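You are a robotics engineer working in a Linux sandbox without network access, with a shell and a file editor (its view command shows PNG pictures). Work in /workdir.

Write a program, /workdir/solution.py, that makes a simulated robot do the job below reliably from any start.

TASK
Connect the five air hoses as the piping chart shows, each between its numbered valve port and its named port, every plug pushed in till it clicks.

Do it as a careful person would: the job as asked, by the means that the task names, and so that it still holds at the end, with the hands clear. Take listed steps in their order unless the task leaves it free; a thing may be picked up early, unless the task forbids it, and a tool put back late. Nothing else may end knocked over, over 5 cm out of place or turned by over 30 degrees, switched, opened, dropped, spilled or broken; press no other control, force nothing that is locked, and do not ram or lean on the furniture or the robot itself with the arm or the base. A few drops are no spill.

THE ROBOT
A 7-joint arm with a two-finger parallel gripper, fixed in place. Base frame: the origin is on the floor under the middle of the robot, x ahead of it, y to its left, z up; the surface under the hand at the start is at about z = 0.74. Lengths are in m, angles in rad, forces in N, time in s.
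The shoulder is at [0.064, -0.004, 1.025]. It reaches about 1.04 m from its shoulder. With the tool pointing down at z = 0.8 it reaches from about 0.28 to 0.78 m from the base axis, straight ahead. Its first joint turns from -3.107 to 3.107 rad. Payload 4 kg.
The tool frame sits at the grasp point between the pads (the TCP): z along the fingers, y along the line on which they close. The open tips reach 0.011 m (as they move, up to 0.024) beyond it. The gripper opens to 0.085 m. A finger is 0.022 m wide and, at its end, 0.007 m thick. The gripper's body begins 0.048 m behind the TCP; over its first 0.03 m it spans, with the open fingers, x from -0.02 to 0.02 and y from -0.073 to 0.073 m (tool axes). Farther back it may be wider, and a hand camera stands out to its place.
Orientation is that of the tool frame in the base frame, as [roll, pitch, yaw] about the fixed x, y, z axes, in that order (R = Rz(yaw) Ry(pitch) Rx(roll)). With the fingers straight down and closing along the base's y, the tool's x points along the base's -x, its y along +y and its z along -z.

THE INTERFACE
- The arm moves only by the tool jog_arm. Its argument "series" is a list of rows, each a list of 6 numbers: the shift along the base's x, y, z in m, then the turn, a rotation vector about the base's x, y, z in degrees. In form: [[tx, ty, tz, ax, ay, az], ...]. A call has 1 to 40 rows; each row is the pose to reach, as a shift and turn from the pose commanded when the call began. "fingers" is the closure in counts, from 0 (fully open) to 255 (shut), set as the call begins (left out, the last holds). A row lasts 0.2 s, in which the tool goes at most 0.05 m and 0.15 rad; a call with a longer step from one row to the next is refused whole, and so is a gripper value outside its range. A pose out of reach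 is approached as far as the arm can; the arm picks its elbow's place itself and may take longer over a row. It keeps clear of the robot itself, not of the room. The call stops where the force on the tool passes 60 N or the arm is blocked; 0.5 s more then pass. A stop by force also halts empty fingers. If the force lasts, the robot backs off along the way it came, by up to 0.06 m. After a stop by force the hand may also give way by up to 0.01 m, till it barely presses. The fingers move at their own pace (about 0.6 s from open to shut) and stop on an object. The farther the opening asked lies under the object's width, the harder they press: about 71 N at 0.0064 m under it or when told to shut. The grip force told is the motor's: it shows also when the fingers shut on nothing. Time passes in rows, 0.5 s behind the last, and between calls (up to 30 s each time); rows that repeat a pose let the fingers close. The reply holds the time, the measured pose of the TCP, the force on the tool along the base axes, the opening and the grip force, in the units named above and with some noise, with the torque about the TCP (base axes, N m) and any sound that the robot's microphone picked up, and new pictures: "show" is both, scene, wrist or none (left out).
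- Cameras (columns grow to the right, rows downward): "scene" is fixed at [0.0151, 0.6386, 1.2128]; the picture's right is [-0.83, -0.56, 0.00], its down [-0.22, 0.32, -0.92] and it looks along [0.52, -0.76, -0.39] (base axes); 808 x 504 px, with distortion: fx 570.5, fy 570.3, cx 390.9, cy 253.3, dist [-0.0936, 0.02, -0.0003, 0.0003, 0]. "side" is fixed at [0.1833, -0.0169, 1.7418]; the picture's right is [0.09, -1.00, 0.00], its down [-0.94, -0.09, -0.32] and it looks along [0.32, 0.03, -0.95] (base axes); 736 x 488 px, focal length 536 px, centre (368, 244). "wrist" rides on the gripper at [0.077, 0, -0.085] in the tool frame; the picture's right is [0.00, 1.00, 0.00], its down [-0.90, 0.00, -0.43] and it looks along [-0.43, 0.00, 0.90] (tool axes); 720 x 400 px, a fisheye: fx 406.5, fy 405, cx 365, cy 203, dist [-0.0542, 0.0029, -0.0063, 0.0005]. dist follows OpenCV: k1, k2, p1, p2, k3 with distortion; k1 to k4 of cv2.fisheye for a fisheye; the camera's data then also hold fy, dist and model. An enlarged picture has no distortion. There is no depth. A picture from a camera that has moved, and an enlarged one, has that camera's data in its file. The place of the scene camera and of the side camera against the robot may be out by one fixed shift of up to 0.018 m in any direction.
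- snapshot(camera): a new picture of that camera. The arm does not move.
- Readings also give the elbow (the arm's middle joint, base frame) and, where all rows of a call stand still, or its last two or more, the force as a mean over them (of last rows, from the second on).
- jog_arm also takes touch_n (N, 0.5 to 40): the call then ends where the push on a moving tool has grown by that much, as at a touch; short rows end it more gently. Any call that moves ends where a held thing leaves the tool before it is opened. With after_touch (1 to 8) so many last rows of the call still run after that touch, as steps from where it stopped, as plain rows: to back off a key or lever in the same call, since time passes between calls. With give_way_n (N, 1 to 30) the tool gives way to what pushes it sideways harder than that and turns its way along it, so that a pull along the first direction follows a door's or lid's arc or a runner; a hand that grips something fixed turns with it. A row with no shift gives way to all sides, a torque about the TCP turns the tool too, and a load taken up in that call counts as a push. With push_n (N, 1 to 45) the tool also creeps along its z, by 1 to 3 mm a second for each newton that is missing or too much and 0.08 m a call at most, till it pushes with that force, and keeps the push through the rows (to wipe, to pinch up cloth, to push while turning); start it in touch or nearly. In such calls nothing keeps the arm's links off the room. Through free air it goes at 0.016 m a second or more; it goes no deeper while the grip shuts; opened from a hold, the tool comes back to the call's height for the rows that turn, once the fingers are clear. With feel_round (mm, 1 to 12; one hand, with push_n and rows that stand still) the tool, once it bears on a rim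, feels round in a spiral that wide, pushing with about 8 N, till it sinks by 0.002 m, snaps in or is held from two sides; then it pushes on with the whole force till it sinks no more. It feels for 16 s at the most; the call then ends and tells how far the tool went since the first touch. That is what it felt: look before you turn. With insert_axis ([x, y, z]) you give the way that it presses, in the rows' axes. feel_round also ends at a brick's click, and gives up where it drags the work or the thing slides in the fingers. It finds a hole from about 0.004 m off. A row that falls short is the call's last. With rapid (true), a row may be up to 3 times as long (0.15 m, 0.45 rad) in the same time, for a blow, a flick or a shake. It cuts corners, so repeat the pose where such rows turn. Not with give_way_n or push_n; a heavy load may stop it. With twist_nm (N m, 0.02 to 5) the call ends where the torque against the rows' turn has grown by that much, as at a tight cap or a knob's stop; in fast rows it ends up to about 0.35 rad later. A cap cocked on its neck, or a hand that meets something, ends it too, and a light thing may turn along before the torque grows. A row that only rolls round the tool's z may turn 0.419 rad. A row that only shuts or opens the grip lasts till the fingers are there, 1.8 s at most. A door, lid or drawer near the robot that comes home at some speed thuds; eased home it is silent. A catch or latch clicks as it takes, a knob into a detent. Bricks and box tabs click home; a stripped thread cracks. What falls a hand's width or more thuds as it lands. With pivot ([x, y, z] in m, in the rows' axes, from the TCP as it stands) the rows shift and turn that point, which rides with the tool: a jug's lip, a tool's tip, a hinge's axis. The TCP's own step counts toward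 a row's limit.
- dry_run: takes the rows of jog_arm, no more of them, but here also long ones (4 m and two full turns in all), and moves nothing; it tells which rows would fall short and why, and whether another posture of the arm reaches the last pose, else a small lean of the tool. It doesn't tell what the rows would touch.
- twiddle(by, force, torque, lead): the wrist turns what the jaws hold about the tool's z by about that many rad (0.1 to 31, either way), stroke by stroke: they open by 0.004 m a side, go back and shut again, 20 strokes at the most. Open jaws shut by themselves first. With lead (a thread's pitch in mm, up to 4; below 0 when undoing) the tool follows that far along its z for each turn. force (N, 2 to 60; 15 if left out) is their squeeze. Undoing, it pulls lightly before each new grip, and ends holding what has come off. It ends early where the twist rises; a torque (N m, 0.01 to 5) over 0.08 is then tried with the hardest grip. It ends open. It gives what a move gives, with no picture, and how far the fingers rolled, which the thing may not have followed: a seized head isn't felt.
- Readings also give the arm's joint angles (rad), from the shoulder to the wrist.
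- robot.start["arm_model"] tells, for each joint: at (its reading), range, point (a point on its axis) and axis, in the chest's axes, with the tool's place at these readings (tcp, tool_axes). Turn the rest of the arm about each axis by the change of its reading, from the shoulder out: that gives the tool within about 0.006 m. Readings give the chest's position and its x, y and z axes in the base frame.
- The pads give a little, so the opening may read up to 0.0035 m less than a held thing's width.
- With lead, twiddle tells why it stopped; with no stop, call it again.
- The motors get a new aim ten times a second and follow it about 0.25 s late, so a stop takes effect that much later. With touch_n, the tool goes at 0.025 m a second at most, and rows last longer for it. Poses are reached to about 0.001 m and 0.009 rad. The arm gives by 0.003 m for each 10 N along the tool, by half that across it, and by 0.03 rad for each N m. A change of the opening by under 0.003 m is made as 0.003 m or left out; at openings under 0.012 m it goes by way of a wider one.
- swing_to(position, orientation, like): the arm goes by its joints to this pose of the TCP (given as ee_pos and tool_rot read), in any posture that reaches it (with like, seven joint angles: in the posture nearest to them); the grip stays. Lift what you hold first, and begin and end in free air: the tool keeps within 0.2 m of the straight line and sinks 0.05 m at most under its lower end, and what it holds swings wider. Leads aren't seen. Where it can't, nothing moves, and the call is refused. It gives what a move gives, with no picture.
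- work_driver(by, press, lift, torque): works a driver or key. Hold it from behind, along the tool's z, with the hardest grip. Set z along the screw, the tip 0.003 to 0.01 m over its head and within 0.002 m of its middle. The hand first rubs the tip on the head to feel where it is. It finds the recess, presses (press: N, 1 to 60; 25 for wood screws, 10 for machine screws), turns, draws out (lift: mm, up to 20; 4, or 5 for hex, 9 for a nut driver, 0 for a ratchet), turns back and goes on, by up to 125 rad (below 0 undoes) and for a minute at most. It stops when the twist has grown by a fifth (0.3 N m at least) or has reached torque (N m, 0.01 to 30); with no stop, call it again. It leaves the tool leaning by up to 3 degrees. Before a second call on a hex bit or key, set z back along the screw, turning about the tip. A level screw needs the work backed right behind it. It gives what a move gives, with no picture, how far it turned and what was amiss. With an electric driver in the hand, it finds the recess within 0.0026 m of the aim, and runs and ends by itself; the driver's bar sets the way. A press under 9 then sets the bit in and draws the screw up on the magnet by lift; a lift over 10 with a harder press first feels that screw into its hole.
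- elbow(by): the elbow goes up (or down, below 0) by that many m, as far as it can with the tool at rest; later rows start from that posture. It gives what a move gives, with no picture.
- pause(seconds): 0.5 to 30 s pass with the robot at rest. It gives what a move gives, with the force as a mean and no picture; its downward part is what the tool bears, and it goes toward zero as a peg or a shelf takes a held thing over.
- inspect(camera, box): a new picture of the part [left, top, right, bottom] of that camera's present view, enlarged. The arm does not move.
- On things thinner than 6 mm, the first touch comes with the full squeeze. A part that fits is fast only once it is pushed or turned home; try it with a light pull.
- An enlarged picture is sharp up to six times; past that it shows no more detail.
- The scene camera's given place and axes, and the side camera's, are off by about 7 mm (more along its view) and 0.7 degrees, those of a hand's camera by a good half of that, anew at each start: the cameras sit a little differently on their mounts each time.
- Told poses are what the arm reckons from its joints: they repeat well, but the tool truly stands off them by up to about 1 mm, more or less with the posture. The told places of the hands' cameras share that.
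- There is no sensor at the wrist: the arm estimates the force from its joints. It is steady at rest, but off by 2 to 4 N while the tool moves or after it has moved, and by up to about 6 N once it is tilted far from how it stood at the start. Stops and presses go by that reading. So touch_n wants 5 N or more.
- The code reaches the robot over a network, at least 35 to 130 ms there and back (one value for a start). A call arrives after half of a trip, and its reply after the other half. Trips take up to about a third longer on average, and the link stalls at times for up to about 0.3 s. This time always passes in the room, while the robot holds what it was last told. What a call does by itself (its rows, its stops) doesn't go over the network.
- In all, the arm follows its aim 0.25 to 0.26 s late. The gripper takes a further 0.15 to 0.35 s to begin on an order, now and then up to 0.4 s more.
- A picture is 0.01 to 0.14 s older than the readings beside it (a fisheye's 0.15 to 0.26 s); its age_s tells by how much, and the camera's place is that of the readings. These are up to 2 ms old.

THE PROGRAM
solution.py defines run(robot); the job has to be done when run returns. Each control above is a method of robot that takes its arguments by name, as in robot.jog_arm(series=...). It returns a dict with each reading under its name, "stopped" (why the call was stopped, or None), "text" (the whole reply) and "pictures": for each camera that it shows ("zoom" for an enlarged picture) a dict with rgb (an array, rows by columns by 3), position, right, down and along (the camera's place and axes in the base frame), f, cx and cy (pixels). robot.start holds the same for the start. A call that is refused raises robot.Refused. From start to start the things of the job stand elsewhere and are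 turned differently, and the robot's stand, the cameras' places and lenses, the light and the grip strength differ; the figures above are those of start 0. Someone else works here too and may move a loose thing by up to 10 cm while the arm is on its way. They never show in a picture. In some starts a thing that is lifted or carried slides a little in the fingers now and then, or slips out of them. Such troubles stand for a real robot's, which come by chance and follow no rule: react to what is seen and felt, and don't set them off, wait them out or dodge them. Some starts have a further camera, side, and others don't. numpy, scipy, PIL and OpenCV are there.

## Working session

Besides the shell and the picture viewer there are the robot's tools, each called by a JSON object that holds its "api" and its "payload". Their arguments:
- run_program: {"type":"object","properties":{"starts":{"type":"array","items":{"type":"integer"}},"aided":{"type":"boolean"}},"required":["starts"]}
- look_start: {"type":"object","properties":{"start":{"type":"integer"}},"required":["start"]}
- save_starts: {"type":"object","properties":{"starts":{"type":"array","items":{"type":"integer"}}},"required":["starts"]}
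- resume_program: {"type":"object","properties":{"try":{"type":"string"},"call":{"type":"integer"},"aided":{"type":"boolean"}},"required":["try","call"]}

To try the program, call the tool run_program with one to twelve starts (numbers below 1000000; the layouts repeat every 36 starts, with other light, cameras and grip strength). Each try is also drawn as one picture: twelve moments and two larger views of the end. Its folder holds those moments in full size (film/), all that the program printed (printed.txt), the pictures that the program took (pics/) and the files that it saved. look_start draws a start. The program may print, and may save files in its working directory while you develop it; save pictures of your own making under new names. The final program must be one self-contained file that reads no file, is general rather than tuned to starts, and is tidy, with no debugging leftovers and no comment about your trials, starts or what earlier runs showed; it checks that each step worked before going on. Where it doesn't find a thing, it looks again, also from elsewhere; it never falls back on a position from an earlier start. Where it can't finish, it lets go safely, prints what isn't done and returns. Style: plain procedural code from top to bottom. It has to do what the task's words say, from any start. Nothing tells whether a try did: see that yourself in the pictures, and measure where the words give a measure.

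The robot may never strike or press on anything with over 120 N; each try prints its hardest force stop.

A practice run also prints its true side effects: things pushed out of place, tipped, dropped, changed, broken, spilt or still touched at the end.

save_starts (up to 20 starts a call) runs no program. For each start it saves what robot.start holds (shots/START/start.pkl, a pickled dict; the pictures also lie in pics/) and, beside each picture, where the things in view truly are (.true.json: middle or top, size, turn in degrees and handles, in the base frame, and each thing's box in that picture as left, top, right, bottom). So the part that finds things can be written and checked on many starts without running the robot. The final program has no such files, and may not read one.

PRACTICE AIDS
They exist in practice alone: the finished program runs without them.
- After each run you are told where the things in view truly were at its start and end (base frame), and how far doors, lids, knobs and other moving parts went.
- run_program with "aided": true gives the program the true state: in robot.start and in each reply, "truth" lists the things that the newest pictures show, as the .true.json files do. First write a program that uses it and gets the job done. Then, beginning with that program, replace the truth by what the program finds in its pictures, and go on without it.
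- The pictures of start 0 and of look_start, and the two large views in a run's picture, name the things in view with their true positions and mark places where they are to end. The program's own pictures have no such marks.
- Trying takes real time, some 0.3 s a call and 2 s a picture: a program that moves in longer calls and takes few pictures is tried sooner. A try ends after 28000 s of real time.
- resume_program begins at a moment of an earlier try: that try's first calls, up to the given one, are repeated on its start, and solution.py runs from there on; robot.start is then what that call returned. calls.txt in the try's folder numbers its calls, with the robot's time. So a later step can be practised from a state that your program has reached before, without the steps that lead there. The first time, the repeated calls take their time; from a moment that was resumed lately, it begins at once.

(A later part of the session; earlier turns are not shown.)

```bash
cd /workdir && cat src/f_work.py src/z_debug.py
```

```text
# ---------------------------------------------------------------- handling a plug

CARRY_HEIGHT = TABLE_Z + 0.085
STANDOFF = 0.018


def holds_plug(job):
    return abs(job["width"] - 2 * PLUG_RADIUS) < 0.003


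def within_yaw(yaw):
    return np.clip(yaw, -MOST_YAW, MOST_YAW)


def look_closely(job, plug):
    """Hovers over a plug and measures it anew. Gives None if it isn't there."""
    middle, yaw = plug["middle"], plug["yaw"]
    spread = np.array([0.003, 0.003, 0.002, 0.15, 0.07, 0.08])
    hover = np.array([min(middle[0], -0.06), middle[1], max(middle[2] + 0.08, TABLE_Z + 0.115)])
    move(job, hover + 0.04 * UP, tool_rotation(within_yaw(yaw), 0.2), opening=FULL_OPENING)
    fits = []
    for turn, lean in ((0, 0.2), (0.6 if yaw < 0 else -0.6, 0)):
        move(job, hover, tool_rotation(within_yaw(yaw + turn), lean))
        view = enlarge(job, middle, 70)
        for start, widening in ((yaw, 1), (yaw, 2.5), (yaw + np.pi, 1.5)):
            fits.append((*fit_plug(view, middle, Rotation.from_euler("z", start), widening * spread), view["origin"]))
            if fits[-1][2] > 0.48:
                break
        if fits[-1][2] > 0.48:
            break
    middle, rotation, score, eye = max(fits, key=lambda fit: fit[2])
    if score < 0.35:
        return None
    rise = max(middle[2] - 0.0015, TABLE_Z + PLUG_RADIUS) - middle[2]
    axis = rotation.apply(AHEAD)
    return dict(plug, middle=middle + (middle - eye) * rise / (middle - eye)[2], yaw=yaw_of(axis), pitch=np.arcsin(axis[2]))


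def grasp(job, grip):
    """Comes down to a grip and shuts the fingers, unless something is in the way."""
    position, rotation, fingers = grip["position"], grip["rotation"], grip["rotation"].apply(UP)
    above = position + grip["side"] - 0.07 * fingers
    move(job, above + 0.03 * UP, rotation, opening=grip["opening"])
    move(job, above, rotation)
    stops = [position + grip["side"] - SWEEP_RISE * fingers] + [position - SWEEP_RISE * fingers] * bool(grip["side"].any())
    if not all(move(job, stop, rotation, step=0.005, touch_n=10) for stop in stops):
        return False
    if not move(job, position, rotation, step=0.005, touch_n=8):
        if np.linalg.norm(job["position"] - position) > 0.005:
            return False
        move(job, job["position"] + 0.001 * UP)
    set_fingers(job, 0)
    return True


def let_go(job, opening):
    """Opens the fingers and draws them out along their length, then up."""
    set_fingers(job, opening)
    move(job, job["position"] - max(CARRY_HEIGHT + 0.025 - job["position"][2], 0.02) * job["rotation"].apply(UP), step=0.02)
    move(job, job["position"] + 0.04 * UP)


def draw_out(job, plug, hoses):
    """Pulls a plug that can't be taken to a better place, by its hose."""
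    grip = best_hose_grip(job, plug, hoses)
    if grip is None or grip["cost"] > 9:
        return
    yaw = yaw_of(grip["rotation"].apply(-AHEAD))
    turn = Rotation.from_euler("z", within_yaw(yaw + np.clip(plug["yaw"], -0.9, 0.9) - plug["yaw"]) - yaw)
    move(job, grip["position"] * [1, 1, 0] + (CARRY_HEIGHT + 0.07) * UP, grip["rotation"])
    if grasp(job, grip) and HOSE_RADIUS < job["width"] < 3 * HOSE_RADIUS:
        start = job["position"]
        end = plug["middle"] + roomy_shift(job, plug, hoses) + turn.apply(start - plug["middle"])
        if move(job, start + 0.012 * UP) and move(job, end + 0.012 * UP, turn * job["rotation"], step=0.005, touch_n=10):
            move(job, end + 0.005 * UP, step=0.005, touch_n=8)
    let_go(job, 0.02)


def held_middle(job, held):
    return job["position"] + job["rotation"].apply(held["middle"])


def place_held(job, held, middle, roll=0.0, **options):
    """Moves the held plug to this place, level and facing the ports."""
    rotation = Rotation.from_euler("x", roll) * tool_rotation(0, held["lean"])
    return move(job, middle - rotation.apply(held["middle"]), rotation, **options)


def lift(job, held):
    """Draws the held plug out from under the collars and lifts it over all hoses."""
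    middle = held_middle(job, held)
    back = min(-0.012 - PLUG_TIP - middle[0], 0) * AHEAD
    return (move(job, job["position"] + back + 0.005 * UP * (middle[2] < HANGING_HEIGHT), step=0.01)
            and move(job, job["position"] + (CARRY_HEIGHT - middle[2]) * UP, step=0.02))


def measure_held(job, held, view):
    """The held plug's middle in the tool's frame and the tool's lean against it, as the picture shows them, or None."""
    expected = job["rotation"] * tool_rotation(0, held["lean"]).inv()
    for spread in ([0.003, 0.001, 0.002, 0.03, 0.08, 0.02], [0.007, 0.001, 0.004, 0.1, 0.25, 0.04]):
        middle, rotation, score = fit_plug(view, held_middle(job, held), expected, np.array(spread))
        if score > 0.42:
            axis = (job["rotation"].inv() * rotation).apply(AHEAD)
            return {"middle": job["rotation"].inv().apply(middle - job["position"]), "lean": np.arctan2(axis[2], -axis[0])}
    return None


def fit_to_push(held):
    """Whether the plug sits in the fingers so that the hand stays clear of the fixture."""
    corner = tool_rotation(0, held["lean"]).apply([-FINGER_HALF_WIDTH, 0, FINGER_REACH] - held["middle"])
    return corner[0] < PLUG_HALF_BODY + 0.003 and 0.08 < held["lean"] < 0.75


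def strongest_roll(job, held, middle):
    """The roll about the plug's axis at which the wrist's weak joints share the push best."""
    strains = {}
    for roll in (0, 0.2, 0.4, -0.2, -0.4):
        if place_held(job, held, middle, roll):
            bend, spin = job["reply"]["joint angles"][5:]
            strains[roll] = max(abs(np.cos(spin)), abs(np.sin(spin) * np.sin(bend)), 0.5) + 0.05 * abs(roll)
    return min(strains, key=strains.get, default=0)


def line_up(job, held, port, roll):
    """Brings the plug before its port and measures both. Gives the plug's pose in the hand and the mouth, or None."""
    mouth = job["ports"][port]
    for _ in range(4):
        place_held(job, held, mouth - (PLUG_TIP + STANDOFF) * AHEAD, roll, step=0.015)
        if not holds_plug(job):
            return None
        view = enlarge(job, held_middle(job, held) + 0.015 * AHEAD, 80)
        before, held = held, measure_held(job, held, view)
        if held is None or not fit_to_push(held):
            return None
        bore = find_bore(view, job["ports"][port], 0.005, least=0.6)
        mouth = mouth if bore is None else bore
        if bore is not None and abs(held["lean"] - before["lean"]) < 0.05 and np.linalg.norm(held["middle"] - before["middle"]) < 0.005:
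            break
    return held, mouth


def push_home(job, held, mouth, roll):
    """Pushes the lined-up plug in till it clicks, and takes the load off. Tells whether it clicked.

    The arm gives under the push, so each step also rights the tool and yields to what presses from the side.
    """
    for gap in (0.007, 0.003):
        place_held(job, held, mouth - (PLUG_TIP + gap) * AHEAD, roll, step=0.004)
    start, upright, rest = job["position"], job["rotation"], job["force"]
    fingers = upright.apply(UP)
    step, sent, pushes = np.r_[0.002 * AHEAD, 0, 0, 0], np.zeros(6), [0] * 3
    for _ in range(30):
        before = job["position"]
        rows = np.outer([0.5, 1, 1, 1], step)
        reply = jog(job, rows[:, :3], rows[:, 3:])
        sent += step
        load, depth = job["force"] - rest, held_middle(job, held)[0] + PLUG_TIP
        pushes.append(-load[0])
        clicked = depth > 0.01 and any(sound in str(reply.get("heard")) for sound in ("snap", "click"))
        stalled = pushes[-1] > 22 and pushes[-1] < pushes[-4] + 2
        if clicked or stalled or reply["stopped"] or np.linalg.norm(job["force"]) > 54 or (depth < 0.003 and pushes[-1] > 18):
            break
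        lag = (step[0] - job["position"][0] + before[0]) * (depth > 0.004)
        aside = np.clip(0.00015 * (load - np.clip(load, -2, 2)), -0.0008, 0.0008) - lag * np.tan(held["lean"]) * fingers
        advance = 0.002 if depth < 0.006 or pushes[-1] > 42 else 0.003
        step = np.r_[advance, aside[1:], 0.7 * (upright * job["rotation"].inv()).as_rotvec()]
    if not reply["stopped"]:
        rows = np.outer([0.3, 0.6, 0.9, 1, 1], np.r_[job["position"] - start + 0.0005 * AHEAD, 0, 0, 0] - sent)
        jog(job, rows[:, :3], rows[:, 3:])
    return clicked


def insert(job, held, port):
    """Carries the held plug to its port and pushes it in, with a stronger posture after a push in vain."""
    before_port = job["ports"][port] - (PLUG_TIP + STANDOFF + 0.005) * AHEAD
    if not (lift(job, held) and place_held(job, held, np.r_[before_port[:2], CARRY_HEIGHT], step=0.025)):
        return False
    roll = 0.0
    for attempt in range(3):
        if attempt == 2:
            take_readings(job, job["robot"].elbow(by=0.05))
        if attempt > 0:
            roll = strongest_roll(job, held, before_port)
        lined_up = line_up(job, held, port, roll)
        if lined_up is None:
            return False
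        held, mouth = lined_up
        if push_home(job, held, mouth, roll):
            return True
        place_held(job, held, mouth - (PLUG_TIP + STANDOFF) * AHEAD, roll, step=0.004)
    return False


def set_down(job, held, plug, hoses):
    """Lays the held plug on the table where it has room."""
    middle = held_middle(job, held)
    place = np.r_[middle[:2], TABLE_Z + PLUG_RADIUS + 0.002]
    place += roomy_shift(job, dict(plug, middle=place, yaw=0), hoses)
    place_held(job, held, np.r_[middle[0] - 0.01, middle[1], CARRY_HEIGHT], step=0.02)
    place_held(job, held, np.r_[place[:2], CARRY_HEIGHT], step=0.02)
    place_held(job, held, place, step=0.005, touch_n=8)


def connect(job, plug, hoses, port):
    """Takes a plug to its port, or else draws it to where it can be taken. Tells whether it is in."""
    if plug["failures"] % 3 == 2 or abs(plug["yaw"]) > MOST_YAW or best_plug_grip(job, plug, hoses)["cost"] > 4:
        draw_out(job, plug, hoses)
        return False
    plug = look_closely(job, plug)
    if plug is None:
        return False
    grip = best_plug_grip(job, plug, hoses)
    if grip["cost"] > 2.6 or abs(plug["yaw"]) > MOST_YAW:
        draw_out(job, plug, hoses)
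        return False
    inserted = False
    if grasp(job, grip) and holds_plug(job):
        held = {"middle": job["rotation"].inv().apply(plug["middle"] - job["position"]) * [1, 0, 1], "lean": grip["lean"] - plug["pitch"]}
        inserted = insert(job, held, port)
        if not inserted and holds_plug(job):
            set_down(job, held, plug, hoses)
    let_go(job, 0.028)
    return inserted


def run(robot):
    job = {"robot": robot, "origin": np.zeros(3), "turn": Rotation.identity(), "mount": np.zeros(6), "connected": [],
           "dice": np.random.default_rng(0)}
    take_readings(job, robot.start)
    take_working_posture(job)
    find_bench(job)
    mouths, pictures = find_ports(job, 0)
    job["ports"] = dict(zip("BACK PUSH 1 2 3 4 5 CLOSE OPEN SEAT".split(), mouths))
    job["chart"] = {"yellow": ("1", "BACK"), "blue": ("2", "PUSH"), "red": ("3", "OPEN"), "green": ("4", "CLOSE"), "white": ("5", "SEAT")}
    failed = []
    for _ in range(22):
        if len(job["connected"]) == 10:
            break
        for nudge in ((0, 0), (-0.1, 0.03), (0.03, -0.06)):
            plugs, hoses = loose_plugs(job, look_over(job, nudge))
            if plugs:
                break
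        else:
            break
        for plug in plugs:
            plug["failures"] = sum(np.linalg.norm(plug["middle"] - place) < 0.012 for place in failed)
        plug, port, cost = next_step(job, plugs, hoses)
        if connect(job, plug, hoses, port):
            job["connected"].append(port)
        else:
            failed.append(plug["middle"])
    print("connected:", len(job["connected"]), "failed", len(failed))


# ======== DEBUG
import pickle as _pk, time as _tm
np.set_printoptions(precision=1, suppress=True, linewidth=220)
_LOG = open("log.txt", "w")
_D = {"steps": [], "fits": []}
_J = {}
def _p(*a):
    print(*a, file=_LOG, flush=True)
def _mm(v):
    return np.round(np.asarray(v) * 1000, 1)
def _hook(name, after):
    f = globals()[name]
    def g(*a, **k):
        r = f(*a, **k)
        after(r, *a, **k)
        return r
    globals()[name] = g
def _jpg(v):
    return dict(v, rgb=cv2.imencode(".png", v["rgb"])[1])
def _plain(job):
    return {k: (list(v) if k == "connected" else v) for k, v in job.items() if k not in ("robot", "reply")}
def _a(r, job, views):
    _J["job"] = job
    _D["steps"].append(dict(job=_plain(job), views=[_jpg(v) for v in views], plugs=r[0], hoses={c: p.astype(np.float32) for c, p in r[1].items()}, truth=job["reply"].get("truth")))
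    _p("\n== step", len(_D["steps"]) - 1, "t", job["reply"]["time_s"], "calls", _J.get("n"), " ".join("%s(%d,%d,%d %d° %.1f)" % (p["colour"][0], *(p["middle"] * 1000 - [0, 0, 740]), np.degrees(p["yaw"]), p["score"]) for p in r[0]))
_hook("loose_plugs", _a)
def _a(r, job, *a, **k):
    _D["steps"][-1]["choice"] = r
    _p("choice", r[0]["colour"], _mm(r[0]["middle"]), r[1:])
_hook("next_step", _a)
_hook("look_closely", lambda r, job, plug: _p("close", None if r is None else (_mm(r["middle"] - plug["middle"]), np.degrees([r["yaw"] - plug["yaw"], r["pitch"]]))))
def _a(r, view, middle, rotation, spread):
    _D["fits"].append((len(_D["steps"]) - 1, _jpg(view), middle, rotation, r))
    _p("  fit %.2f" % r[2], _mm(rotation.inv().apply(r[0] - middle)), np.degrees((rotation.inv() * r[1]).as_rotvec()))
_hook("fit_plug", _a)
_hook("grasp", lambda r, job, grip: _p("grasp", r, "cost %.2f lean %.2f open %.3f" % (grip["cost"], grip["lean"], grip["opening"]), "side", _mm(grip["side"]), "w", job["width"], "dz", _mm(job["position"] - grip["position"])))
_hook("line_up", lambda r, job, held, port, roll: _p("lined", "w", job["width"], None if r is None else (_mm(r[0]["middle"]), round(float(np.degrees(r[0]["lean"])), 1), "bore", _mm(r[1] - job["ports"][port])), "q", job["reply"]["joint angles"]))
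_hook("best_plug_grip", lambda r, *a: _p("  gripcost %.2f" % r["cost"]))
_hook("best_hose_grip", lambda r, *a: _p("DRAW", None if r is None else ("%.2f" % r["cost"], _mm(r["position"]))))
_hook("roomy_shift", lambda r, *a: _p("  shift", _mm(r)))
_hook("strongest_roll", lambda r, *a: _p("ROLL", r))
def _a(r, view, guess, reach, least=0.72):
    if least < 0.7:
        _p("  bore", None if r is None else _mm(r - guess))
_hook("find_bore", _a)
_push = push_home
def push_home(job, held, mouth, roll):
    _J["trace"] = []
    r = _push(job, held, mouth, roll)
    tr = _J.pop("trace")
    f0 = tr[1][1]
    q = job["reply"]["joint angles"]
    _p("push", r, "max %.0f" % max((f0 - f)[0] for p, f, R in tr[1:]), "cap %.0f" % (8.3 / 0.335 / np.cos(held["lean"]) / max(abs(np.cos(q[6])), abs(np.sin(q[6]) * np.sin(q[5])))), " ".join("%.1f:%d,%d,%d" % ((p + R.apply(held["middle"]))[0] * 1000 + PLUG_TIP * 1000, *(f - f0)) for p, f, R in tr[1:]), "lat", _mm(held_middle(job, held) - mouth)[1:])
    return r
def _a(r, job, *a, **k):
    _J["n"] = _J.get("n", 0) + 1
    if "trace" in _J:
        _J["trace"].append((job["position"], job["force"], job["rotation"]))
    if r["stopped"] or r.get("heard") not in (None, "snap"):
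        _p("  !", str(r["stopped"])[:60], r.get("heard"), _mm(job["position"]), job["force"])
_hook("jog", _a)
_run = run
def run(robot):
    t = _tm.process_time()
    try:
        _run(robot)
    finally:
        _p("cpu", _tm.process_time() - t)
        _D["last"] = _J["job"]["reply"].get("truth") if "job" in _J else None
        _pk.dump(_D, open("dump.pkl", "wb"))
```

```bash
cd /workdir && ls runs tmp && cat tmp/v.py && cat tmp/t10.py && cat tmp/fk.py && cat runs/009_start30/log.txt | cut -c1-260 | head -150
```

```text
runs:
003_start0
004_start0
004_start1
004_start14
004_start26
004_start3
004_start7
005_start0
006_start1
006_start26
006_start30
006_start7
007_start0
007_start1
008_start0
009_start0
009_start1
009_start26
009_start30
009_start33
009_start7
010_start0

tmp:
a.png
b.png
c.png
fk.py
ik.py
ik2.py
lib.py
m.py
mont.py
stat.py
t1.py
t10.py
t11.py
t2.py
t3.py
t4.py
t5.py
t6.py
t7.py
t8.py
t9.py
v.py
# v.py rundir [steps]  -> tmp/a.png maps per step
import sys,pickle
exec(''.join(open('src/'+f).read() for f in ('a_base.py','b_ports.py','d_hoses.py','e_plan.py')))
BGR={'yellow':(0,220,255),'blue':(255,120,0),'red':(0,0,255),'green':(0,200,0),'white':(255,255,255)}
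def unj(v): return dict(v,rgb=cv2.imdecode(v['rgb'],1))
def draw_map(hoses,plugs,ports=None,k=1.25,choice=None,label=''):
    im=np.zeros((int(0.36/CELL*k)+8,int(0.92/CELL*k),3),np.uint8)
    px=lambda p:(int((0.46-p[1])/CELL*k),int(-p[0]/CELL*k)+8)
    A=sorted([(p[2],px(p),c) for c,P in hoses.items() for p in P])
    for z,q,c in A: cv2.rectangle(im,q,(q[0]+1,q[1]+1),tuple(float(j*min(1,0.4+(z-0.74)*14)) for j in BGR[c]),-1)
    for p in plugs: cv2.arrowedLine(im,px(p['middle']),px(p['middle']+0.03*heading(p['yaw'])),(255,0,255),1)
    if ports:
        for n,m in ports.items(): cv2.circle(im,px(m),3,(160,160,160),1)
    if choice: cv2.line(im,px(choice[0]['middle']),px(ports[choice[1]]),(255,255,0),1)
    cv2.putText(im,label,(3,im.shape[0]-5),0,.5,(255,255,255),1)
    im[:,-1]=90;im[-1]=90
    return im
def grid(ims,c):
    while len(ims)%c: ims.append(ims[0]*0)
    return np.vstack([np.hstack(ims[i:i+c]) for i in range(0,len(ims),c)])
if __name__=='__main__':
    D=pickle.load(open(sys.argv[1]+'/dump.pkl','rb'))
    st=[int(a) for a in sys.argv[2:]] or range(len(D['steps']))
    ims=[draw_map(D['steps'][i]['hoses'],D['steps'][i]['plugs'],D['steps'][i]['job']['ports'],choice=D['steps'][i].get('choice'),label=str(i)) for i in st]
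    cv2.imwrite('tmp/a.png',grid(ims,3 if len(ims)>4 else 2))
exec(open('tmp/v.py').read().replace("__name__=='__main__'","0"))
import time
np.set_printoptions(precision=3,suppress=True)
for run,st in (('007_start0',(0,5,8)),('007_start1',(0,3,7,9,10))):
  D=pickle.load(open(f'runs/{run}/dump.pkl','rb'))
  for i in st:
    S=D['steps'][i];job=S['job'];job['dice']=np.random.default_rng(0)
    for p in S['plugs']: p['failures']=0
    t=time.time();p,port,c=next_step(job,S['plugs'],S['hoses']);t1=time.time()
    print(run,i,p['colour'],p['middle'],port,'%.2f'%c,'%.1fs'%(t1-t),[(q['colour'][0],round(float(g['cost']),1),int(np.linalg.norm(g['side'])*1000)) for q in S['plugs'] for g in [best_plug_grip(job,q,S['hoses'])]],'%.1fs'%(time.time()-t1))
    if i>=9:
        q=S['plugs'][0];print([(np.round(a*1000),round(b,2)) for a,b,c in follow_hose(q,S['hoses']['yellow'])]);g=best_hose_grip(job,q,S['hoses']);print(g,roomy_shift(job,q,S['hoses']))
import pickle,numpy as np
from scipy.spatial.transform import Rotation as R
S=pickle.load(open('shots/0/start.pkl','rb'));M=S['arm_model']
np.set_printoptions(precision=3,suppress=True,linewidth=200)
def fk(q):
    Rm=R.identity();t=np.zeros(3);out=[]
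    for pt,ax,at,a in zip(M['point'],M['axis'],M['at'],q):
        p=Rm.apply(pt)+t;ax=Rm.apply(ax);out.append((p,ax))
        r=R.from_rotvec(ax*(a-at));Rm=r*Rm;t=r.apply(t-p)+p
    return out,Rm.apply(M['tcp'])+t
if __name__=='__main__':
  o,tcp=fk([0.113, 1.016, -0.843, 1.361, -2.19, -1.045, -1.143]);print(tcp,np.array([p for p,a in o]))
  pt=tcp+[0,0,-0.0185]
  print([round(float(np.cross(pt-p,[35,0,0])@a),1) for p,a in o]);print(M['range'])

== step 0 t 62.8 calls 17 y(-103,130,8 25° 1.6) y(-83,76,8 25° 1.6) b(-95,192,8 -10° 1.7) b(-81,250,8 -10° 1.6) r(-179,2,8 10° 1.6) r(-163,-57,9 10° 1.6) g(-97,-25,8 14° 1.6) g(-81,-81,9 5° 1.6) w(-71,-285,11 -10° 1.7) w(-81,-343,12 -10° 1.7)
choice yellow [-84.  76. 748.] ('1', np.float64(4.395918417795426))
  gripcost 0.00
  fit 0.66 [-0.8  0.7  1.4] [-0.  -1.6 -5. ]
close (array([-0.3,  0.6,  0. ]), array([-5. ,  1.6]))
  gripcost 0.00
grasp True cost 0.00 lean 0.33 open 0.024 side [0. 0. 0.] w 0.0161 dz [ 0.1 -0.7  0.2]
  fit 0.63 [ 0.2 -0.5  0.2] [ 0.1  0.2 -0.2]
  bore [0.  0.3 0.5]
lined w 0.0161 (array([-3.4, -0.5, 20.8]), 17.4, 'bore', array([0. , 0.3, 0.5])) q [-0.337, 0.733, -0.84, 2.08, -1.822, -0.621, -1.442]
push True max 16 cap 43 -3.5:0,0,0 -1.3:0,0,0 0.3:0,0,0 2.4:-1,0,0 4.2:-2,2,0 5.2:-4,1,-2 6.0:-7,0,0 8.7:-5,0,-1 9.8:-6,2,0 11.0:-12,3,0 11.9:-16,0,0 15.7:-13,1,-1 16.2:-5,0,0 lat [ 0.1 -0.5]

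== step 1 t 135.4 calls 50 y(-93,146,8 25° 1.6) b(-95,192,8 -10° 1.7) b(-81,250,8 -10° 1.6) r(-163,-57,9 5° 1.6) r(-179,2,8 5° 1.5) g(-97,-25,8 10° 1.6) g(-79,-83,8 5° 1.6) w(-81,-343,12 -10° 1.6) w(-71,-285,12 -10° 1.6)
choice blue [-96. 192. 748.] ('2', np.float64(4.285815363390678))
  gripcost 0.00
  fit 0.62 [-1.2  1.5  1.5] [ 0.1 -1.5 -3.4]
close (array([-0.1,  1.6,  0. ]), array([-3.4,  1.5]))
  gripcost 0.00
grasp True cost 0.00 lean 0.33 open 0.024 side [0. 0. 0.] w 0.0161 dz [0.3 0.  0.1]
  fit 0.60 [ 0.2 -0.5  0.2] [-0.2  0.6 -0.2]
  bore [0.  0.3 0.4]
lined w 0.0161 (array([-2.7, -0.5, 20.6]), 17.8, 'bore', array([0. , 0.3, 0.4])) q [-0.374, 0.661, -0.695, 2.105, -1.92, -0.475, -1.251]
push True max 22 cap 58 -2.4:0,0,0 -1.1:0,0,-1 1.2:0,1,-2 3.0:0,1,-1 5.1:0,1,-4 5.7:-2,0,0 6.3:-4,0,0 9.9:-4,3,-3 10.4:-9,1,-1 11.3:-13,2,-2 12.0:-18,1,0 12.3:-22,1,0 16.5:-19,0,-2 16.5:0,1,-4 lat [ 0.1 -0.9]

== step 2 t 212.2 calls 84 y(-91,148,8 29° 1.6) b(-75,252,8 45° 1.6) r(-163,-57,9 10° 1.6) r(-181,2,8 10° 1.5) g(-97,-25,8 14° 1.6) g(-81,-81,9 5° 1.6) w(-81,-343,12 -10° 1.6) w(-71,-285,12 -10° 1.6)
choice blue [-76. 252. 748.] ('PUSH', np.float64(4.23109748198006))
  gripcost 0.00
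  fit 0.63 [-2.3  1.   1.3] [ 0.  -1.3 -7.9]
close (array([-1.9, -0.5,  0. ]), array([-7.9,  1.3]))
  gripcost 0.00
grasp True cost 0.00 lean 0.32 open 0.024 side [0. 0. 0.] w 0.0161 dz [0.4 0.3 0.1]
  fit 0.62 [ 0.8 -0.3  0.8] [-0.2  0.1 -0.1]
  bore [0.  0.6 0.8]
lined w 0.0161 (array([-3.4, -0.3, 20.1]), 17.3, 'bore', array([0. , 0.6, 0.8])) q [0.049, 0.684, -0.595, 1.981, -2.03, -0.562, -1.452]
push True max 20 cap 47 -2.7:0,0,0 -0.5:-1,0,1 1.5:0,0,1 2.9:-1,1,0 5.1:-3,1,-1 5.8:-4,2,-2 6.7:-5,0,-1 9.9:-4,2,0 10.9:-9,1,1 11.4:-12,2,0 12.4:-17,0,0 12.9:-20,0,1 16.7:-17,0,0 16.7:-4,2,0 lat [ 0.2 -0.8]

== step 3 t 289.2 calls 118 y(-93,146,8 25° 1.6) r(-163,-57,9 5° 1.6) r(-181,2,8 10° 1.5) g(-97,-25,9 10° 1.6) g(-81,-81,9 5° 1.6) w(-81,-343,12 -10° 1.6) w(-71,-285,12 -10° 1.6)
choice yellow [-94. 146. 748.] ('BACK', np.float64(3.377787212312662))
  gripcost 0.31
  fit 0.68 [-0.1  2.   1.8] [ 0.3 -1.   0.4]
close (array([-0.2,  2.1,  0.3]), array([0.4, 1. ]))
  gripcost 0.40
grasp True cost 0.40 lean 0.32 open 0.024 side [ -0. -12.   0.] w 0.0161 dz [0.3 0.4 0.2]
  fit 0.65 [ 1.4 -0.4 -0.5] [-0.1 -0.1 -0.2]
  bore [0.  0.6 0.3]
lined w 0.0161 (array([-3.5, -0.4, 21.1]), 17.0, 'bore', array([0. , 0.6, 0.3])) q [0.283, 0.761, -0.585, 1.798, -2.114, -0.691, -1.506]
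push True max 15 cap 39 -3.6:0,0,0 -1.4:0,1,-1 1.2:0,1,-2 2.0:2,0,-2 3.8:0,0,-2 5.5:-1,1,-2 6.3:-3,1,-2 10.0:-3,0,-2 10.9:-6,0,-1 11.7:-10,-1,-1 12.3:-14,-1,-1 16.1:-11,-2,-2 16.4:-2,-2,0 lat [-0.  -0.8]

== step 4 t 364.4 calls 152 r(-163,-57,9 10° 1.6) r(-179,2,8 10° 1.6) g(-97,-25,8 14° 1.6) g(-81,-83,9 10° 1.6) w(-71,-285,12 -10° 1.6) w(-81,-343,12 -10° 1.6)
choice green [-82.  -84.  749.5] ('CLOSE', np.float64(3.3023004827606166))
  gripcost 0.00
  fit 0.62 [0.3 2.3 0.4] [ 0.2 -1.1 -3.1]
close (array([ 0.7,  2.4, -1.1]), array([-3.1,  1.1]))
  gripcost 0.00
grasp True cost 0.00 lean 0.32 open 0.024 side [0. 0. 0.] w 0.0161 dz [ 0.5 -0.3  0. ]
  fit 0.64 [ 0.2 -0.6  0. ] [ 0.4 -0.1 -0.2]
  bore [0.  0.1 0.2]
lined w 0.0161 (array([-2.7, -0.6, 20.1]), 17.1, 'bore', array([0. , 0.1, 0.2])) q [-1.014, 0.784, -0.853, 1.979, -2.077, -0.517, -0.524]
push True max 25 cap 29 -2.6:0,0,0 -0.3:0,0,0 1.4:0,0,0 2.6:-1,0,0 3.8:-2,1,0 4.4:-3,0,1 5.3:-7,0,0 7.9:-6,0,0 9.4:-8,0,1 9.9:-14,1,1 10.0:-18,1,2 11.6:-21,3,3 11.7:-24,1,3 15.3:-22,2,0 15.6:1,0,0 lat [-0.  -0.5]

== step 5 t 439.4 calls 187 r(-179,2,8 10° 1.6) r(-161,-59,8 20° 1.6) g(-97,-23,8 10° 1.6) w(-71,-285,11 -10° 1.7) w(-81,-343,12 -10° 1.7)
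choice white [ -72. -286.  751.] ('5', np.float64(3.469245062982503))
  gripcost 0.00
  fit 0.63 [-1.   1.6 -0.4] [ 0.1 -0.7  1.9]
close (array([ 0.1,  1.6, -1.9]), array([1.9, 0.7]))
  gripcost 0.00
grasp True cost 0.00 lean 0.31 open 0.024 side [0. 0. 0.] w 0.0161 dz [ 0.1 -0.6 -0. ]
  fit 0.53 [ 1.3 -0.8 -2. ] [-0.1 -2.4 -0.2]
  bore [0.  0.  0.4]
lined w 0.0161 (array([-3.1, -0.8, 21.6]), 14.7, 'bore', array([0. , 0. , 0.4])) q [-0.874, 0.785, -0.935, 2.075, -1.857, -0.569, -0.93]
push True max 19 cap 36 -3.3:0,0,0 -1.1:0,1,1 1.2:3,1,0 2.8:0,2,0 4.6:1,3,-1 5.4:-1,1,-1 6.2:-3,0,0 9.4:-4,1,0 10.7:-6,0,2 11.2:-11,1,0 11.8:-16,2,1 12.5:-18,1,0 16.9:-17,2,-1 16.9:-3,2,0 lat [-0.3 -1. ]

== step 6 t 517.0 calls 221 r(-179,2,8 10° 1.6) r(-161,-59,8 20° 1.6) g(-97,-23,8 10° 1.6) w(-79,-341,12 -45° 1.6)
choice white [ -80.  -342.   752.5] ('SEAT', np.float64(3.3944009831483783))
  gripcost 0.00
  fit 0.61 [-1.   1.8 -1.5] [-0.  -0.7 -2.3]
close (array([ 1.1,  1.4, -3. ]), array([-2.3,  0.7]))
  gripcost 0.00
grasp True cost 0.00 lean 0.31 open 0.024 side [0. 0. 0.] w 0.0161 dz [-0.3 -0.3  0.2]
  fit 0.57 [ 0.3 -0.5 -3.1] [ 0.1 -3.2 -0.1]
  bore [0.  0.4 0.4]
  fit 0.56 [-0.5  0.2  0.1] [ 0.3  0.1 -0. ]
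  bore [0.  0.3 0.3]
lined w 0.0161 (array([-1.6, -0.3, 22. ]), 14.1, 'bore', array([0. , 0.3, 0.3])) q [-1.265, 0.998, -1.038, 1.653, -2.154, -0.838, -0.084]
push True max 27 cap 26 -2.8:0,0,0 -1.1:0,0,0 1.3:1,0,0 2.8:0,0,0 4.1:-2,0,0 4.5:-5,0,1 5.1:-6,0,0 5.6:-8,0,0 8.8:-6,2,2 9.6:-10,2,3 10.3:-13,2,2 10.7:-18,2,3 11.6:-23,4,4 11.7:-25,3,2 15.6:-27,2,2 15.5:0,-1,0 lat [0.2 0.1]

== step 7 t 600.4 calls 258 r(-179,2,8 10° 1.6) r(-161,-59,8 20° 1.5) g(-97,-23,9 10° 1.6)
choice green [-98.  -24.  749.5] ('4', np.float64(3.669546082209389))
  gripcost 0.00
  fit 0.62 [-1.1  0.9  0.6] [ 0.  -1.  -0.3]
close (array([-0.5,  0.9, -0.9]), array([-0.3,  1. ]))
  gripcost 0.00
grasp True cost 0.00 lean 0.32 open 0.024 side [0. 0. 0.] w 0.0161 dz [ 0.5 -0.   0.1]
  fit 0.59 [ 0.9 -0.1 -2.2] [ 0.4 -7.   0. ]
  bore [0.  0.3 0.3]
  fit 0.58 [ 0.5 -0.4 -0.6] [-0.  -0.4 -0.1]
  bore [0.  0.2 0.3]
lined w 0.0161 (array([-3.1, -0.5, 22.8]), 9.8, 'bore', array([0. , 0.2, 0.3])) q [-0.705, 0.771, -0.89, 1.97, -2.135, -0.684, -0.798]
push True max 20 cap 34 -2.5:0,0,0 -1.0:1,-1,0 1.2:1,-3,0 3.0:1,-2,-1 4.6:0,0,-2 5.6:-1,0,-2 6.7:-3,0,0 10.1:-4,0,0 10.6:-9,1,1 11.2:-13,1,0 11.8:-18,0,2 12.8:-20,0,-1 16.9:-16,0,0 16.9:0,0,0 lat [-0.1 -0.9]

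== step 8 t 677.0 calls 293 r(-179,2,8 10° 1.6) r(-161,-57,8 14° 1.6)
choice red [-180.    2.  748.] ('3', np.float64(3.4968138201801087))
  gripcost 0.00
  fit 0.62 [-0.1  0.2  1.5] [ 0.1 -1.4 -2.3]
close (array([0.7, 0.3, 0. ]), array([-2.3,  1.4]))
  gripcost 0.00
grasp True cost 0.00 lean 0.32 open 0.024 side [0. 0. 0.] w 0.0 dz [-10.8  -2.9  62.3]

== step 9 t 717.5 calls 308 r(-179,2,8 10° 1.7) r(-161,-57,8 14° 1.5)
choice red [-162.  -58.  748.] ('OPEN', np.float64(4.0085516662099225))
  gripcost 3.63
  fit 0.63 [-0.6 -0.7  1. ] [ 0.6 -1.5  2.9]
close (array([ 0.1, -0.7,  0. ]), array([2.9, 1.5]))
  gripcost 4.17
DRAW ('0.78', array([-238.8,  -80.6,  765.7]))
grasp True cost 0.78 lean 0.10 open 0.018 side [0. 0. 0.] w 0.0047 dz [ 0.5 -0.7  0.1]
  shift [-58.7  12.6   0. ]

== step 10 t 770.1 calls 327 r(-179,2,8 10° 1.6) r(-187,-61,8 5° 1.6)
choice red [-188.  -62.  748.] ('OPEN', np.float64(4.0033441245372))
  gripcost 2.36
  fit 0.64 [-0.4 -0.7  1.5] [ 0.1 -1.5  4.6]
close (array([ 0.4, -0.7,  0. ]), array([4.6, 1.5]))
  gripcost 3.04
DRAW ('0.51', array([-226.9,  -69.8,  768.4]))
grasp True cost 0.51 lean 0.10 open 0.018 side [0. 0. 0.] w 0.0047 dz [-0.2  0.1  0.2]
  shift [-38.3  46.2   0. ]

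== step 11 t 822.1 calls 346 r(-197,0,9 -5° 1.5) r(-205,-25,9 5° 1.5)
choice red [-206.   -26.   749.5] ('OPEN', np.float64(4.054840328058533))
  gripcost 2.43
  fit 0.65 [-0.2  2.5  0.9] [ 0. -1.  0.]
close (array([ 0.4,  2.5, -0.6]), array([0., 1.]))
  gripcost 2.47
grasp True cost 2.47 lean 0.47 open 0.028 side [0. 0. 0.] w 0.0 dz [ 4.9 -4.2 86. ]

== step 12 t 859.6 calls 361 r(-197,-1,9 -5° 1.5) r(-205,-25,8 5° 1.5)
choice red [-206.  -26.  748.] ('OPEN', np.float64(5.0548926565253725))
  gripcost 2.16
  fit 0.64 [0.3 2.4 1.8] [ 0.2 -1.5  0.1]
close (array([0.9, 2.5, 0.3]), array([0.1, 1.5]))
  gripcost 2.63
DRAW ('0.38', array([-244.8,  -28. ,  768.2]))
grasp True cost 0.38 lean 0.10 open 0.018 side [0. 0. 0.] w 0.0047 dz [-0.3  0.2  0.3]
  shift [-7.1 79.7  0. ]

== step 13 t 913.1 calls 380 r(-209,54,9 14° 1.5)
choice red [-210.    54.   749.5] ('3', np.float64(3.910703752606334))
  gripcost 3.25
```

View /workdir/start0/pics/000_side.png

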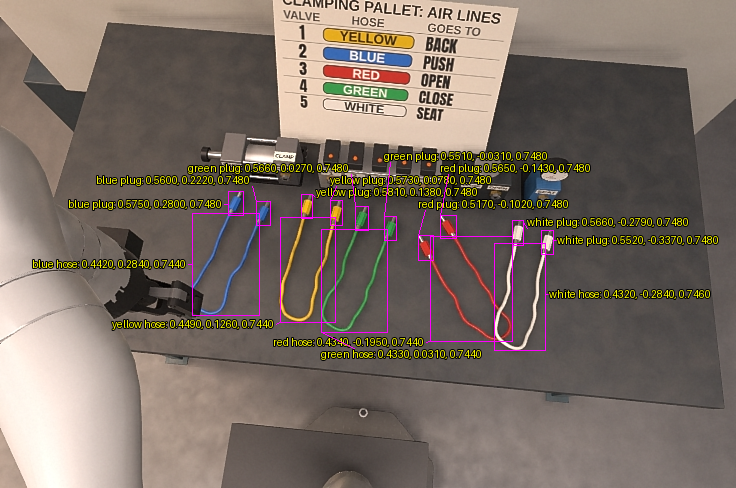

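```bash
cd /workdir && python tmp/v.py runs/009_start33 0 1 2 3 4 5 6 7 8 9 10 11 12 13 14 15 16 17 18 19 20 21 && grep -E "^(choice|DRAW|  shift|grasp|push|  !|== step)" runs/009_start33/log.txt | cut -c1-150
```

```text
== step 0 t 62.5 calls 16 y(-41,90,9 -10° 1.6) y(-45,150,11 -5° 1.6) b(-61,252,8 35° 1.6) b(-73,314,8 29° 1.6) r(-57,-191,9 10° 1.7) r(-65,-131,8 10° 
choice yellow [-42.   90.  749.5] ('1', np.float64(4.019976585174875))
grasp True cost 0.00 lean 0.33 open 0.024 side [0. 0. 0.] w 0.0161 dz [0.3 0.1 0. ]
push True max 14 cap 31 -2.5:0,0,0 -1.2:0,1,0 1.1:0,0,0 3.1:-1,0,1 4.8:0,0,0 6.3:-2,0,0 8.3:-3,0,0 10.3:-4,0,0 11.2:-7,0,-1 12.7:-10,0,0 14.0:-12,0,0 
== step 1 t 134.4 calls 49 y(-41,150,8 -10° 1.6) b(-57,252,8 35° 1.6) b(-73,312,8 29° 1.6) r(-57,-191,9 5° 1.7) r(-65,-133,9 5° 1.7) g(-105,-35,8 -14°
choice red [ -58.  -192.   749.5] ('OPEN', np.float64(3.8309171742776664))
grasp True cost 0.00 lean 0.32 open 0.024 side [0. 0. 0.] w 0.0161 dz [-0.2  0.3  0.7]
push False max 25 cap 26 -3.4:0,0,0 -1.6:0,0,0 0.5:0,0,0 2.7:0,0,0 4.3:-1,0,0 4.8:-3,0,0 5.2:-5,1,0 7.6:-7,1,0 9.7:-8,1,0 10.1:-12,2,1 10.4:-15,3,1 11
push True max 23 cap 28 -2.2:0,0,0 -0.5:-1,0,0 1.6:0,0,0 3.0:0,0,0 4.7:-2,0,0 5.1:-4,0,0 6.0:-6,0,0 8.1:-7,0,0 9.9:-8,1,0 10.2:-11,2,1 10.8:-16,2,2 11
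== step 2 t 251.6 calls 110 y(-39,152,8 -10° 1.6) b(-71,314,8 35° 1.6) b(-57,254,8 35° 1.6) r(-63,-131,8 5° 1.6) g(-89,24,8 -14° 1.6) g(-103,-33,8 -14
choice green [-104.  -34.  748.] ('CLOSE', np.float64(2.5533339172479397))
grasp True cost 0.00 lean 0.33 open 0.024 side [0. 0. 0.] w 0.0161 dz [0.7 0.3 0.2]
push True max 22 cap 26 -3.2:0,0,0 -1.9:0,0,0 0.3:0,0,0 2.3:0,1,-1 4.1:0,0,-2 4.9:-2,1,-2 5.5:-6,1,-2 5.8:-8,1,-1 9.4:-7,2,-3 10.2:-10,1,-1 10.5:-14,2
== step 3 t 326.6 calls 145 y(-41,152,9 -10° 1.6) b(-71,314,8 35° 1.6) b(-57,254,8 40° 1.6) r(-65,-131,9 5° 1.6) g(-83,24,9 35° 1.6) w(-149,-207,11 -2
choice white [-150. -208.  751.] ('5', np.float64(2.474187926465098))
grasp True cost 0.00 lean 0.31 open 0.024 side [0. 0. 0.] w 0.0161 dz [ 0.6 -0.1 -0.2]
push True max 18 cap 26 -2.6:0,0,0 -0.9:0,0,0 1.2:0,0,1 2.7:-1,0,0 4.3:-2,0,0 5.3:-5,0,1 6.5:-7,0,2 9.9:-6,0,1 10.5:-9,0,2 11.2:-12,0,2 12.0:-17,1,2 1
== step 4 t 400.2 calls 178 y(-39,152,8 -10° 1.6) b(-71,314,8 29° 1.6) b(-57,254,8 40° 1.6) r(-19,-125,9 -25° 1.6) g(-13,66,9 35° 1.6) w(-167,-273,9 -
choice green [-14.   66.  749.5] ('4', np.float64(1.7825921960036037))
DRAW ('0.46', array([-53.4,  38.6, 767.7]))
grasp True cost 0.46 lean 0.10 open 0.018 side [0. 0. 0.] w 0.0048 dz [ 0.1  0.1 -0. ]
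  shift [-81.9 -57.4   0. ]
== step 5 t 451.8 calls 195 y(-39,154,8 -10° 1.6) b(-73,314,8 29° 1.7) b(-57,254,8 40° 1.6) r(-13,-127,8 -14° 1.6) g(-41,48,8 29° 1.6) w(-163,-279,9 -
choice green [-42.  48. 748.] ('4', np.float64(1.077369378421334))
grasp True cost 0.00 lean 0.32 open 0.024 side [0. 0. 0.] w 0.0161 dz [ 0.1 -0.7 -0.2]
push True max 14 cap 26 -3.3:0,0,0 -0.7:0,0,0 0.8:0,0,0 3.2:0,0,0 4.8:-1,0,0 6.1:-3,0,0 7.6:-4,0,0 10.2:-5,0,0 11.5:-7,1,0 12.5:-11,1,1 14.7:-11,1,0 1
== step 6 t 523.5 calls 228 y(-41,152,9 -10° 1.6) b(-73,314,8 29° 1.6) b(-55,256,8 40° 1.6) r(-13,-127,8 -14° 1.6) w(-163,-279,11 -55° 1.7)
choice blue [-56. 256. 748.] ('2', np.float64(1.0484759425973869))
grasp True cost 0.00 lean 0.32 open 0.024 side [0. 0. 0.] w 0.0161 dz [0.7 0.8 0.2]
push True max 13 cap 28 -3.4:0,0,0 -1.1:0,0,0 0.5:1,0,-1 2.6:1,0,0 4.2:0,1,0 5.2:-2,1,1 5.9:-4,1,0 8.6:-2,1,0 10.1:-5,2,1 10.7:-9,1,3 11.7:-13,1,3 16.
== step 7 t 595.5 calls 261 y(-15,124,9 29° 1.6) b(-77,310,8 50° 1.6) r(-13,-127,8 -10° 1.7) w(-163,-279,12 -55° 1.6)
choice blue [-78. 310. 748.] ('PUSH', np.float64(1.7360574363687598))
grasp True cost 0.00 lean 0.32 open 0.024 side [0. 0. 0.] w 0.0161 dz [-0.1 -0.  -0. ]
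push True max 24 cap 35 -3.0:0,0,0 -1.1:-1,0,0 1.1:-1,0,0 2.8:0,0,0 4.4:-1,1,0 4.9:-4,1,0 5.5:-7,1,0 6.4:-10,1,0 10.1:-9,0,0 10.7:-12,0,1 11.1:-16,0,3
== step 8 t 673.0 calls 296 y(-17,124,8 29° 1.5) r(-15,-127,9 -10° 1.6) w(-165,-277,12 -55° 1.6)
choice red [ -16.  -128.   749.5] ('3', np.float64(1.6696201042813716))
DRAW ('3.18', array([ -84.7, -106.4,  768.6]))
grasp True cost 3.18 lean 0.10 open 0.018 side [ 17. -17.   0.] w 0.0039 dz [-0.   0.4  0.3]
  shift [-94.  -34.2   0. ]
== step 9 t 724.7 calls 314 y(-17,124,9 29° 1.5) r(-105,-149,8 -5° 1.5) w(-117,-349,11 -65° 1.7)
choice yellow [-18.  124.  749.5] ('BACK', np.float64(4.650681239920157))
DRAW ('5.90', array([-160.1,   51.9,  776.4]))
grasp True cost 5.90 lean 0.10 open 0.018 side [0. 0. 0.] w 0.0048 dz [-0.9 -0.5 -0.6]
  shift [-80.   0.   0.]
  ! stopped in row 9: the force on the tool changed by as much a None [-168.6   53.2  789.9] [2.8 0.2 1.4]
== step 10 t 768.1 calls 330 y(-15,116,8 29° 1.6) r(-105,-151,11 -10° 1.5) w(-117,-349,12 -65° 1.7)
choice red [-106. -152.  751.] ('3', np.float64(5.606300903906341))
DRAW ('4.55', array([-245.9, -165.9,  765.9]))
grasp True cost 4.55 lean 0.10 open 0.018 side [0. 0. 0.] w 0.0032 dz [ 1.6 -2.2  2.4]
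  shift [-38.9 -45.7   0. ]
== step 11 t 818.5 calls 349 y(-15,116,12 29° 1.6) r(-267,-191,9 110° 1.7) w(-109,-349,11 -65° 1.5)
choice red [-268.  -192.   749.5] ('3', np.float64(2.737087232840408))
DRAW ('5.38', array([-257.4, -226.3,  768.3]))
grasp True cost 5.38 lean 0.10 open 0.018 side [0. 0. 0.] w 0.0044 dz [0.3 0.  0.6]
  shift [ 34.2 -94.    0. ]
== step 12 t 871.0 calls 366 y(-15,116,11 29° 1.6) r(-245,-275,8 115° 1.6) w(-111,-347,11 -65° 1.6)
choice red [-246. -276.  748.] ('3', np.float64(1.9184787576785212))
DRAW ('5.38', array([-232.4, -309.2,  768.4]))
grasp True cost 5.38 lean 0.10 open 0.018 side [0. 0. 0.] w 0.0048 dz [-0.2  0.  -0.3]
  shift [ 25.4 -54.4   0. ]
== step 13 t 920.8 calls 383 y(-15,116,9 29° 1.6) r(-243,-321,8 119° 1.6) w(-109,-349,8 -65° 1.7)
choice red [-244. -322.  748.] ('3', np.float64(2.0292161135988693))
DRAW ('4.48', array([-200.5, -384.3,  766.5]))
grasp True cost 4.48 lean 0.10 open 0.018 side [0. 0. 0.] w 0.0044 dz [ 0.1 -0.5 -0.3]
  shift [ 40.  -69.3   0. ]
== step 14 t 974.3 calls 400 y(-15,116,11 29° 1.6) r(-331,-345,8 140° 1.5) w(-111,-347,9 -65° 1.6)
choice red [-332. -346.  748.] ('3', np.float64(6.967465130151872))
DRAW ('0.62', array([-288.7, -387.3,  765.4]))
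  ! stopped in row 7: the force on the tool changed by as much a None [-289.1 -386.7  769.8] [-0.6  1.8  3. ]
grasp True cost 0.62 lean 0.10 open 0.018 side [0. 0. 0.] w 0.0 dz [-0.3  0.9  4.9]
== step 15 t 1017.2 calls 415 y(-15,116,11 29° 1.6) r(-331,-335,8 145° 1.6) w(-111,-347,8 -70° 1.1)
choice red [-332. -336.  748.] ('3', np.float64(8.465568831687648))
DRAW ('5.38', array([-303.6, -358. ,  768.2]))
grasp True cost 5.38 lean 0.10 open 0.018 side [0. 0. 0.] w 0.0048 dz [0.3 0.2 0.2]
  shift [99.6 -8.7  0. ]
== step 16 t 1070.4 calls 432 y(-15,116,11 29° 1.6) r(-243,-335,9 110° 1.7) w(-111,-347,11 -65° 1.7)
choice red [-244.  -336.   749.5] ('3', np.float64(2.065568831687649))
DRAW ('5.38', array([-232.1, -369.8,  768.7]))
grasp True cost 5.38 lean 0.10 open 0.018 side [0. 0. 0.] w 0.0048 dz [0.6 0.5 0.6]
  shift [ 59.1 -10.4   0. ]
== step 17 t 1120.4 calls 449 y(-15,116,11 29° 1.6) r(-199,-331,8 100° 1.6) w(-109,-349,11 -65° 1.7)
choice white [-110. -350.  751.] ('SEAT', np.float64(2.055411125933724))
grasp True cost 0.00 lean 0.31 open 0.024 side [0. 0. 0.] w 0.0161 dz [ 0.  -0.4  0.4]
push True max 28 cap 27 -3.2:0,0,0 -0.8:0,0,0 0.8:0,-1,0 3.1:0,-1,0 4.5:-2,0,1 5.3:-5,0,1 5.6:-6,0,0 6.8:-8,1,0 10.0:-9,0,1 10.9:-12,2,2 11.3:-17,3,2 
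== step 18 t 1200.6 calls 486 y(-15,116,9 29° 1.6) r(-199,-331,8 100° 1.6)
choice red [-200. -332.  748.] ('3', np.float64(5.95050588888485))
grasp True cost 1.58 lean 0.31 open 0.024 side [0. 0. 0.] w 0.0161 dz [-0.7 -0.   0.2]
push True max 17 cap 28 -3.1:0,0,0 -0.9:-1,0,0 1.5:-1,0,0 2.6:0,0,0 4.5:-2,0,-1 5.3:-5,0,-1 6.0:-7,0,0 9.2:-5,0,-2 10.2:-10,0,0 11.0:-13,0,0 11.6:-16,
== step 19 t 1278.9 calls 519 y(-15,116,9 29° 1.6)
choice yellow [-16.  116.  749.5] ('BACK', np.float64(4.840532051224421))
DRAW ('6.26', array([-136.1,   73.7,  779.3]))
grasp True cost 6.26 lean 0.10 open 0.018 side [0. 0. 0.] w 0.0044 dz [ 0.4 -0.5  0.6]
  shift [-69.3  40.    0. ]
  ! stopped in row 9: the force on the tool changed by as much a None [-141.8   77.1  794.1] [ 1.4 -1.6  0.6]
== step 20 t 1323.0 calls 535 y(-15,108,9 25° 1.5)
choice yellow [-16.  108.  749.5] ('BACK', np.float64(5.019240712743634))
DRAW ('6.26', array([-137. ,   66.8,  778.3]))
grasp True cost 6.26 lean 0.10 open 0.018 side [0. 0. 0.] w 0.0 dz [0.1 0.1 0.4]
== step 21 t 1364.5 calls 549 y(-13,112,11 25° 1.6)
choice yellow [-14. 112. 751.] ('BACK', np.float64(6.0137797129732835))
DRAW ('5.63', array([-160.4,   49.3,  773.5]))
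grasp True cost 5.63 lean 0.10 open 0.018 side [0. 0. 0.] w 0.0048 dz [ 0.5 -0.2 -0.1]
  shift [-79.7   7.    0. ]
  ! stopped in row 9: the force on the tool changed by as much a None [-169.    51.8  787.8] [3.5 0.7 0.8]
```

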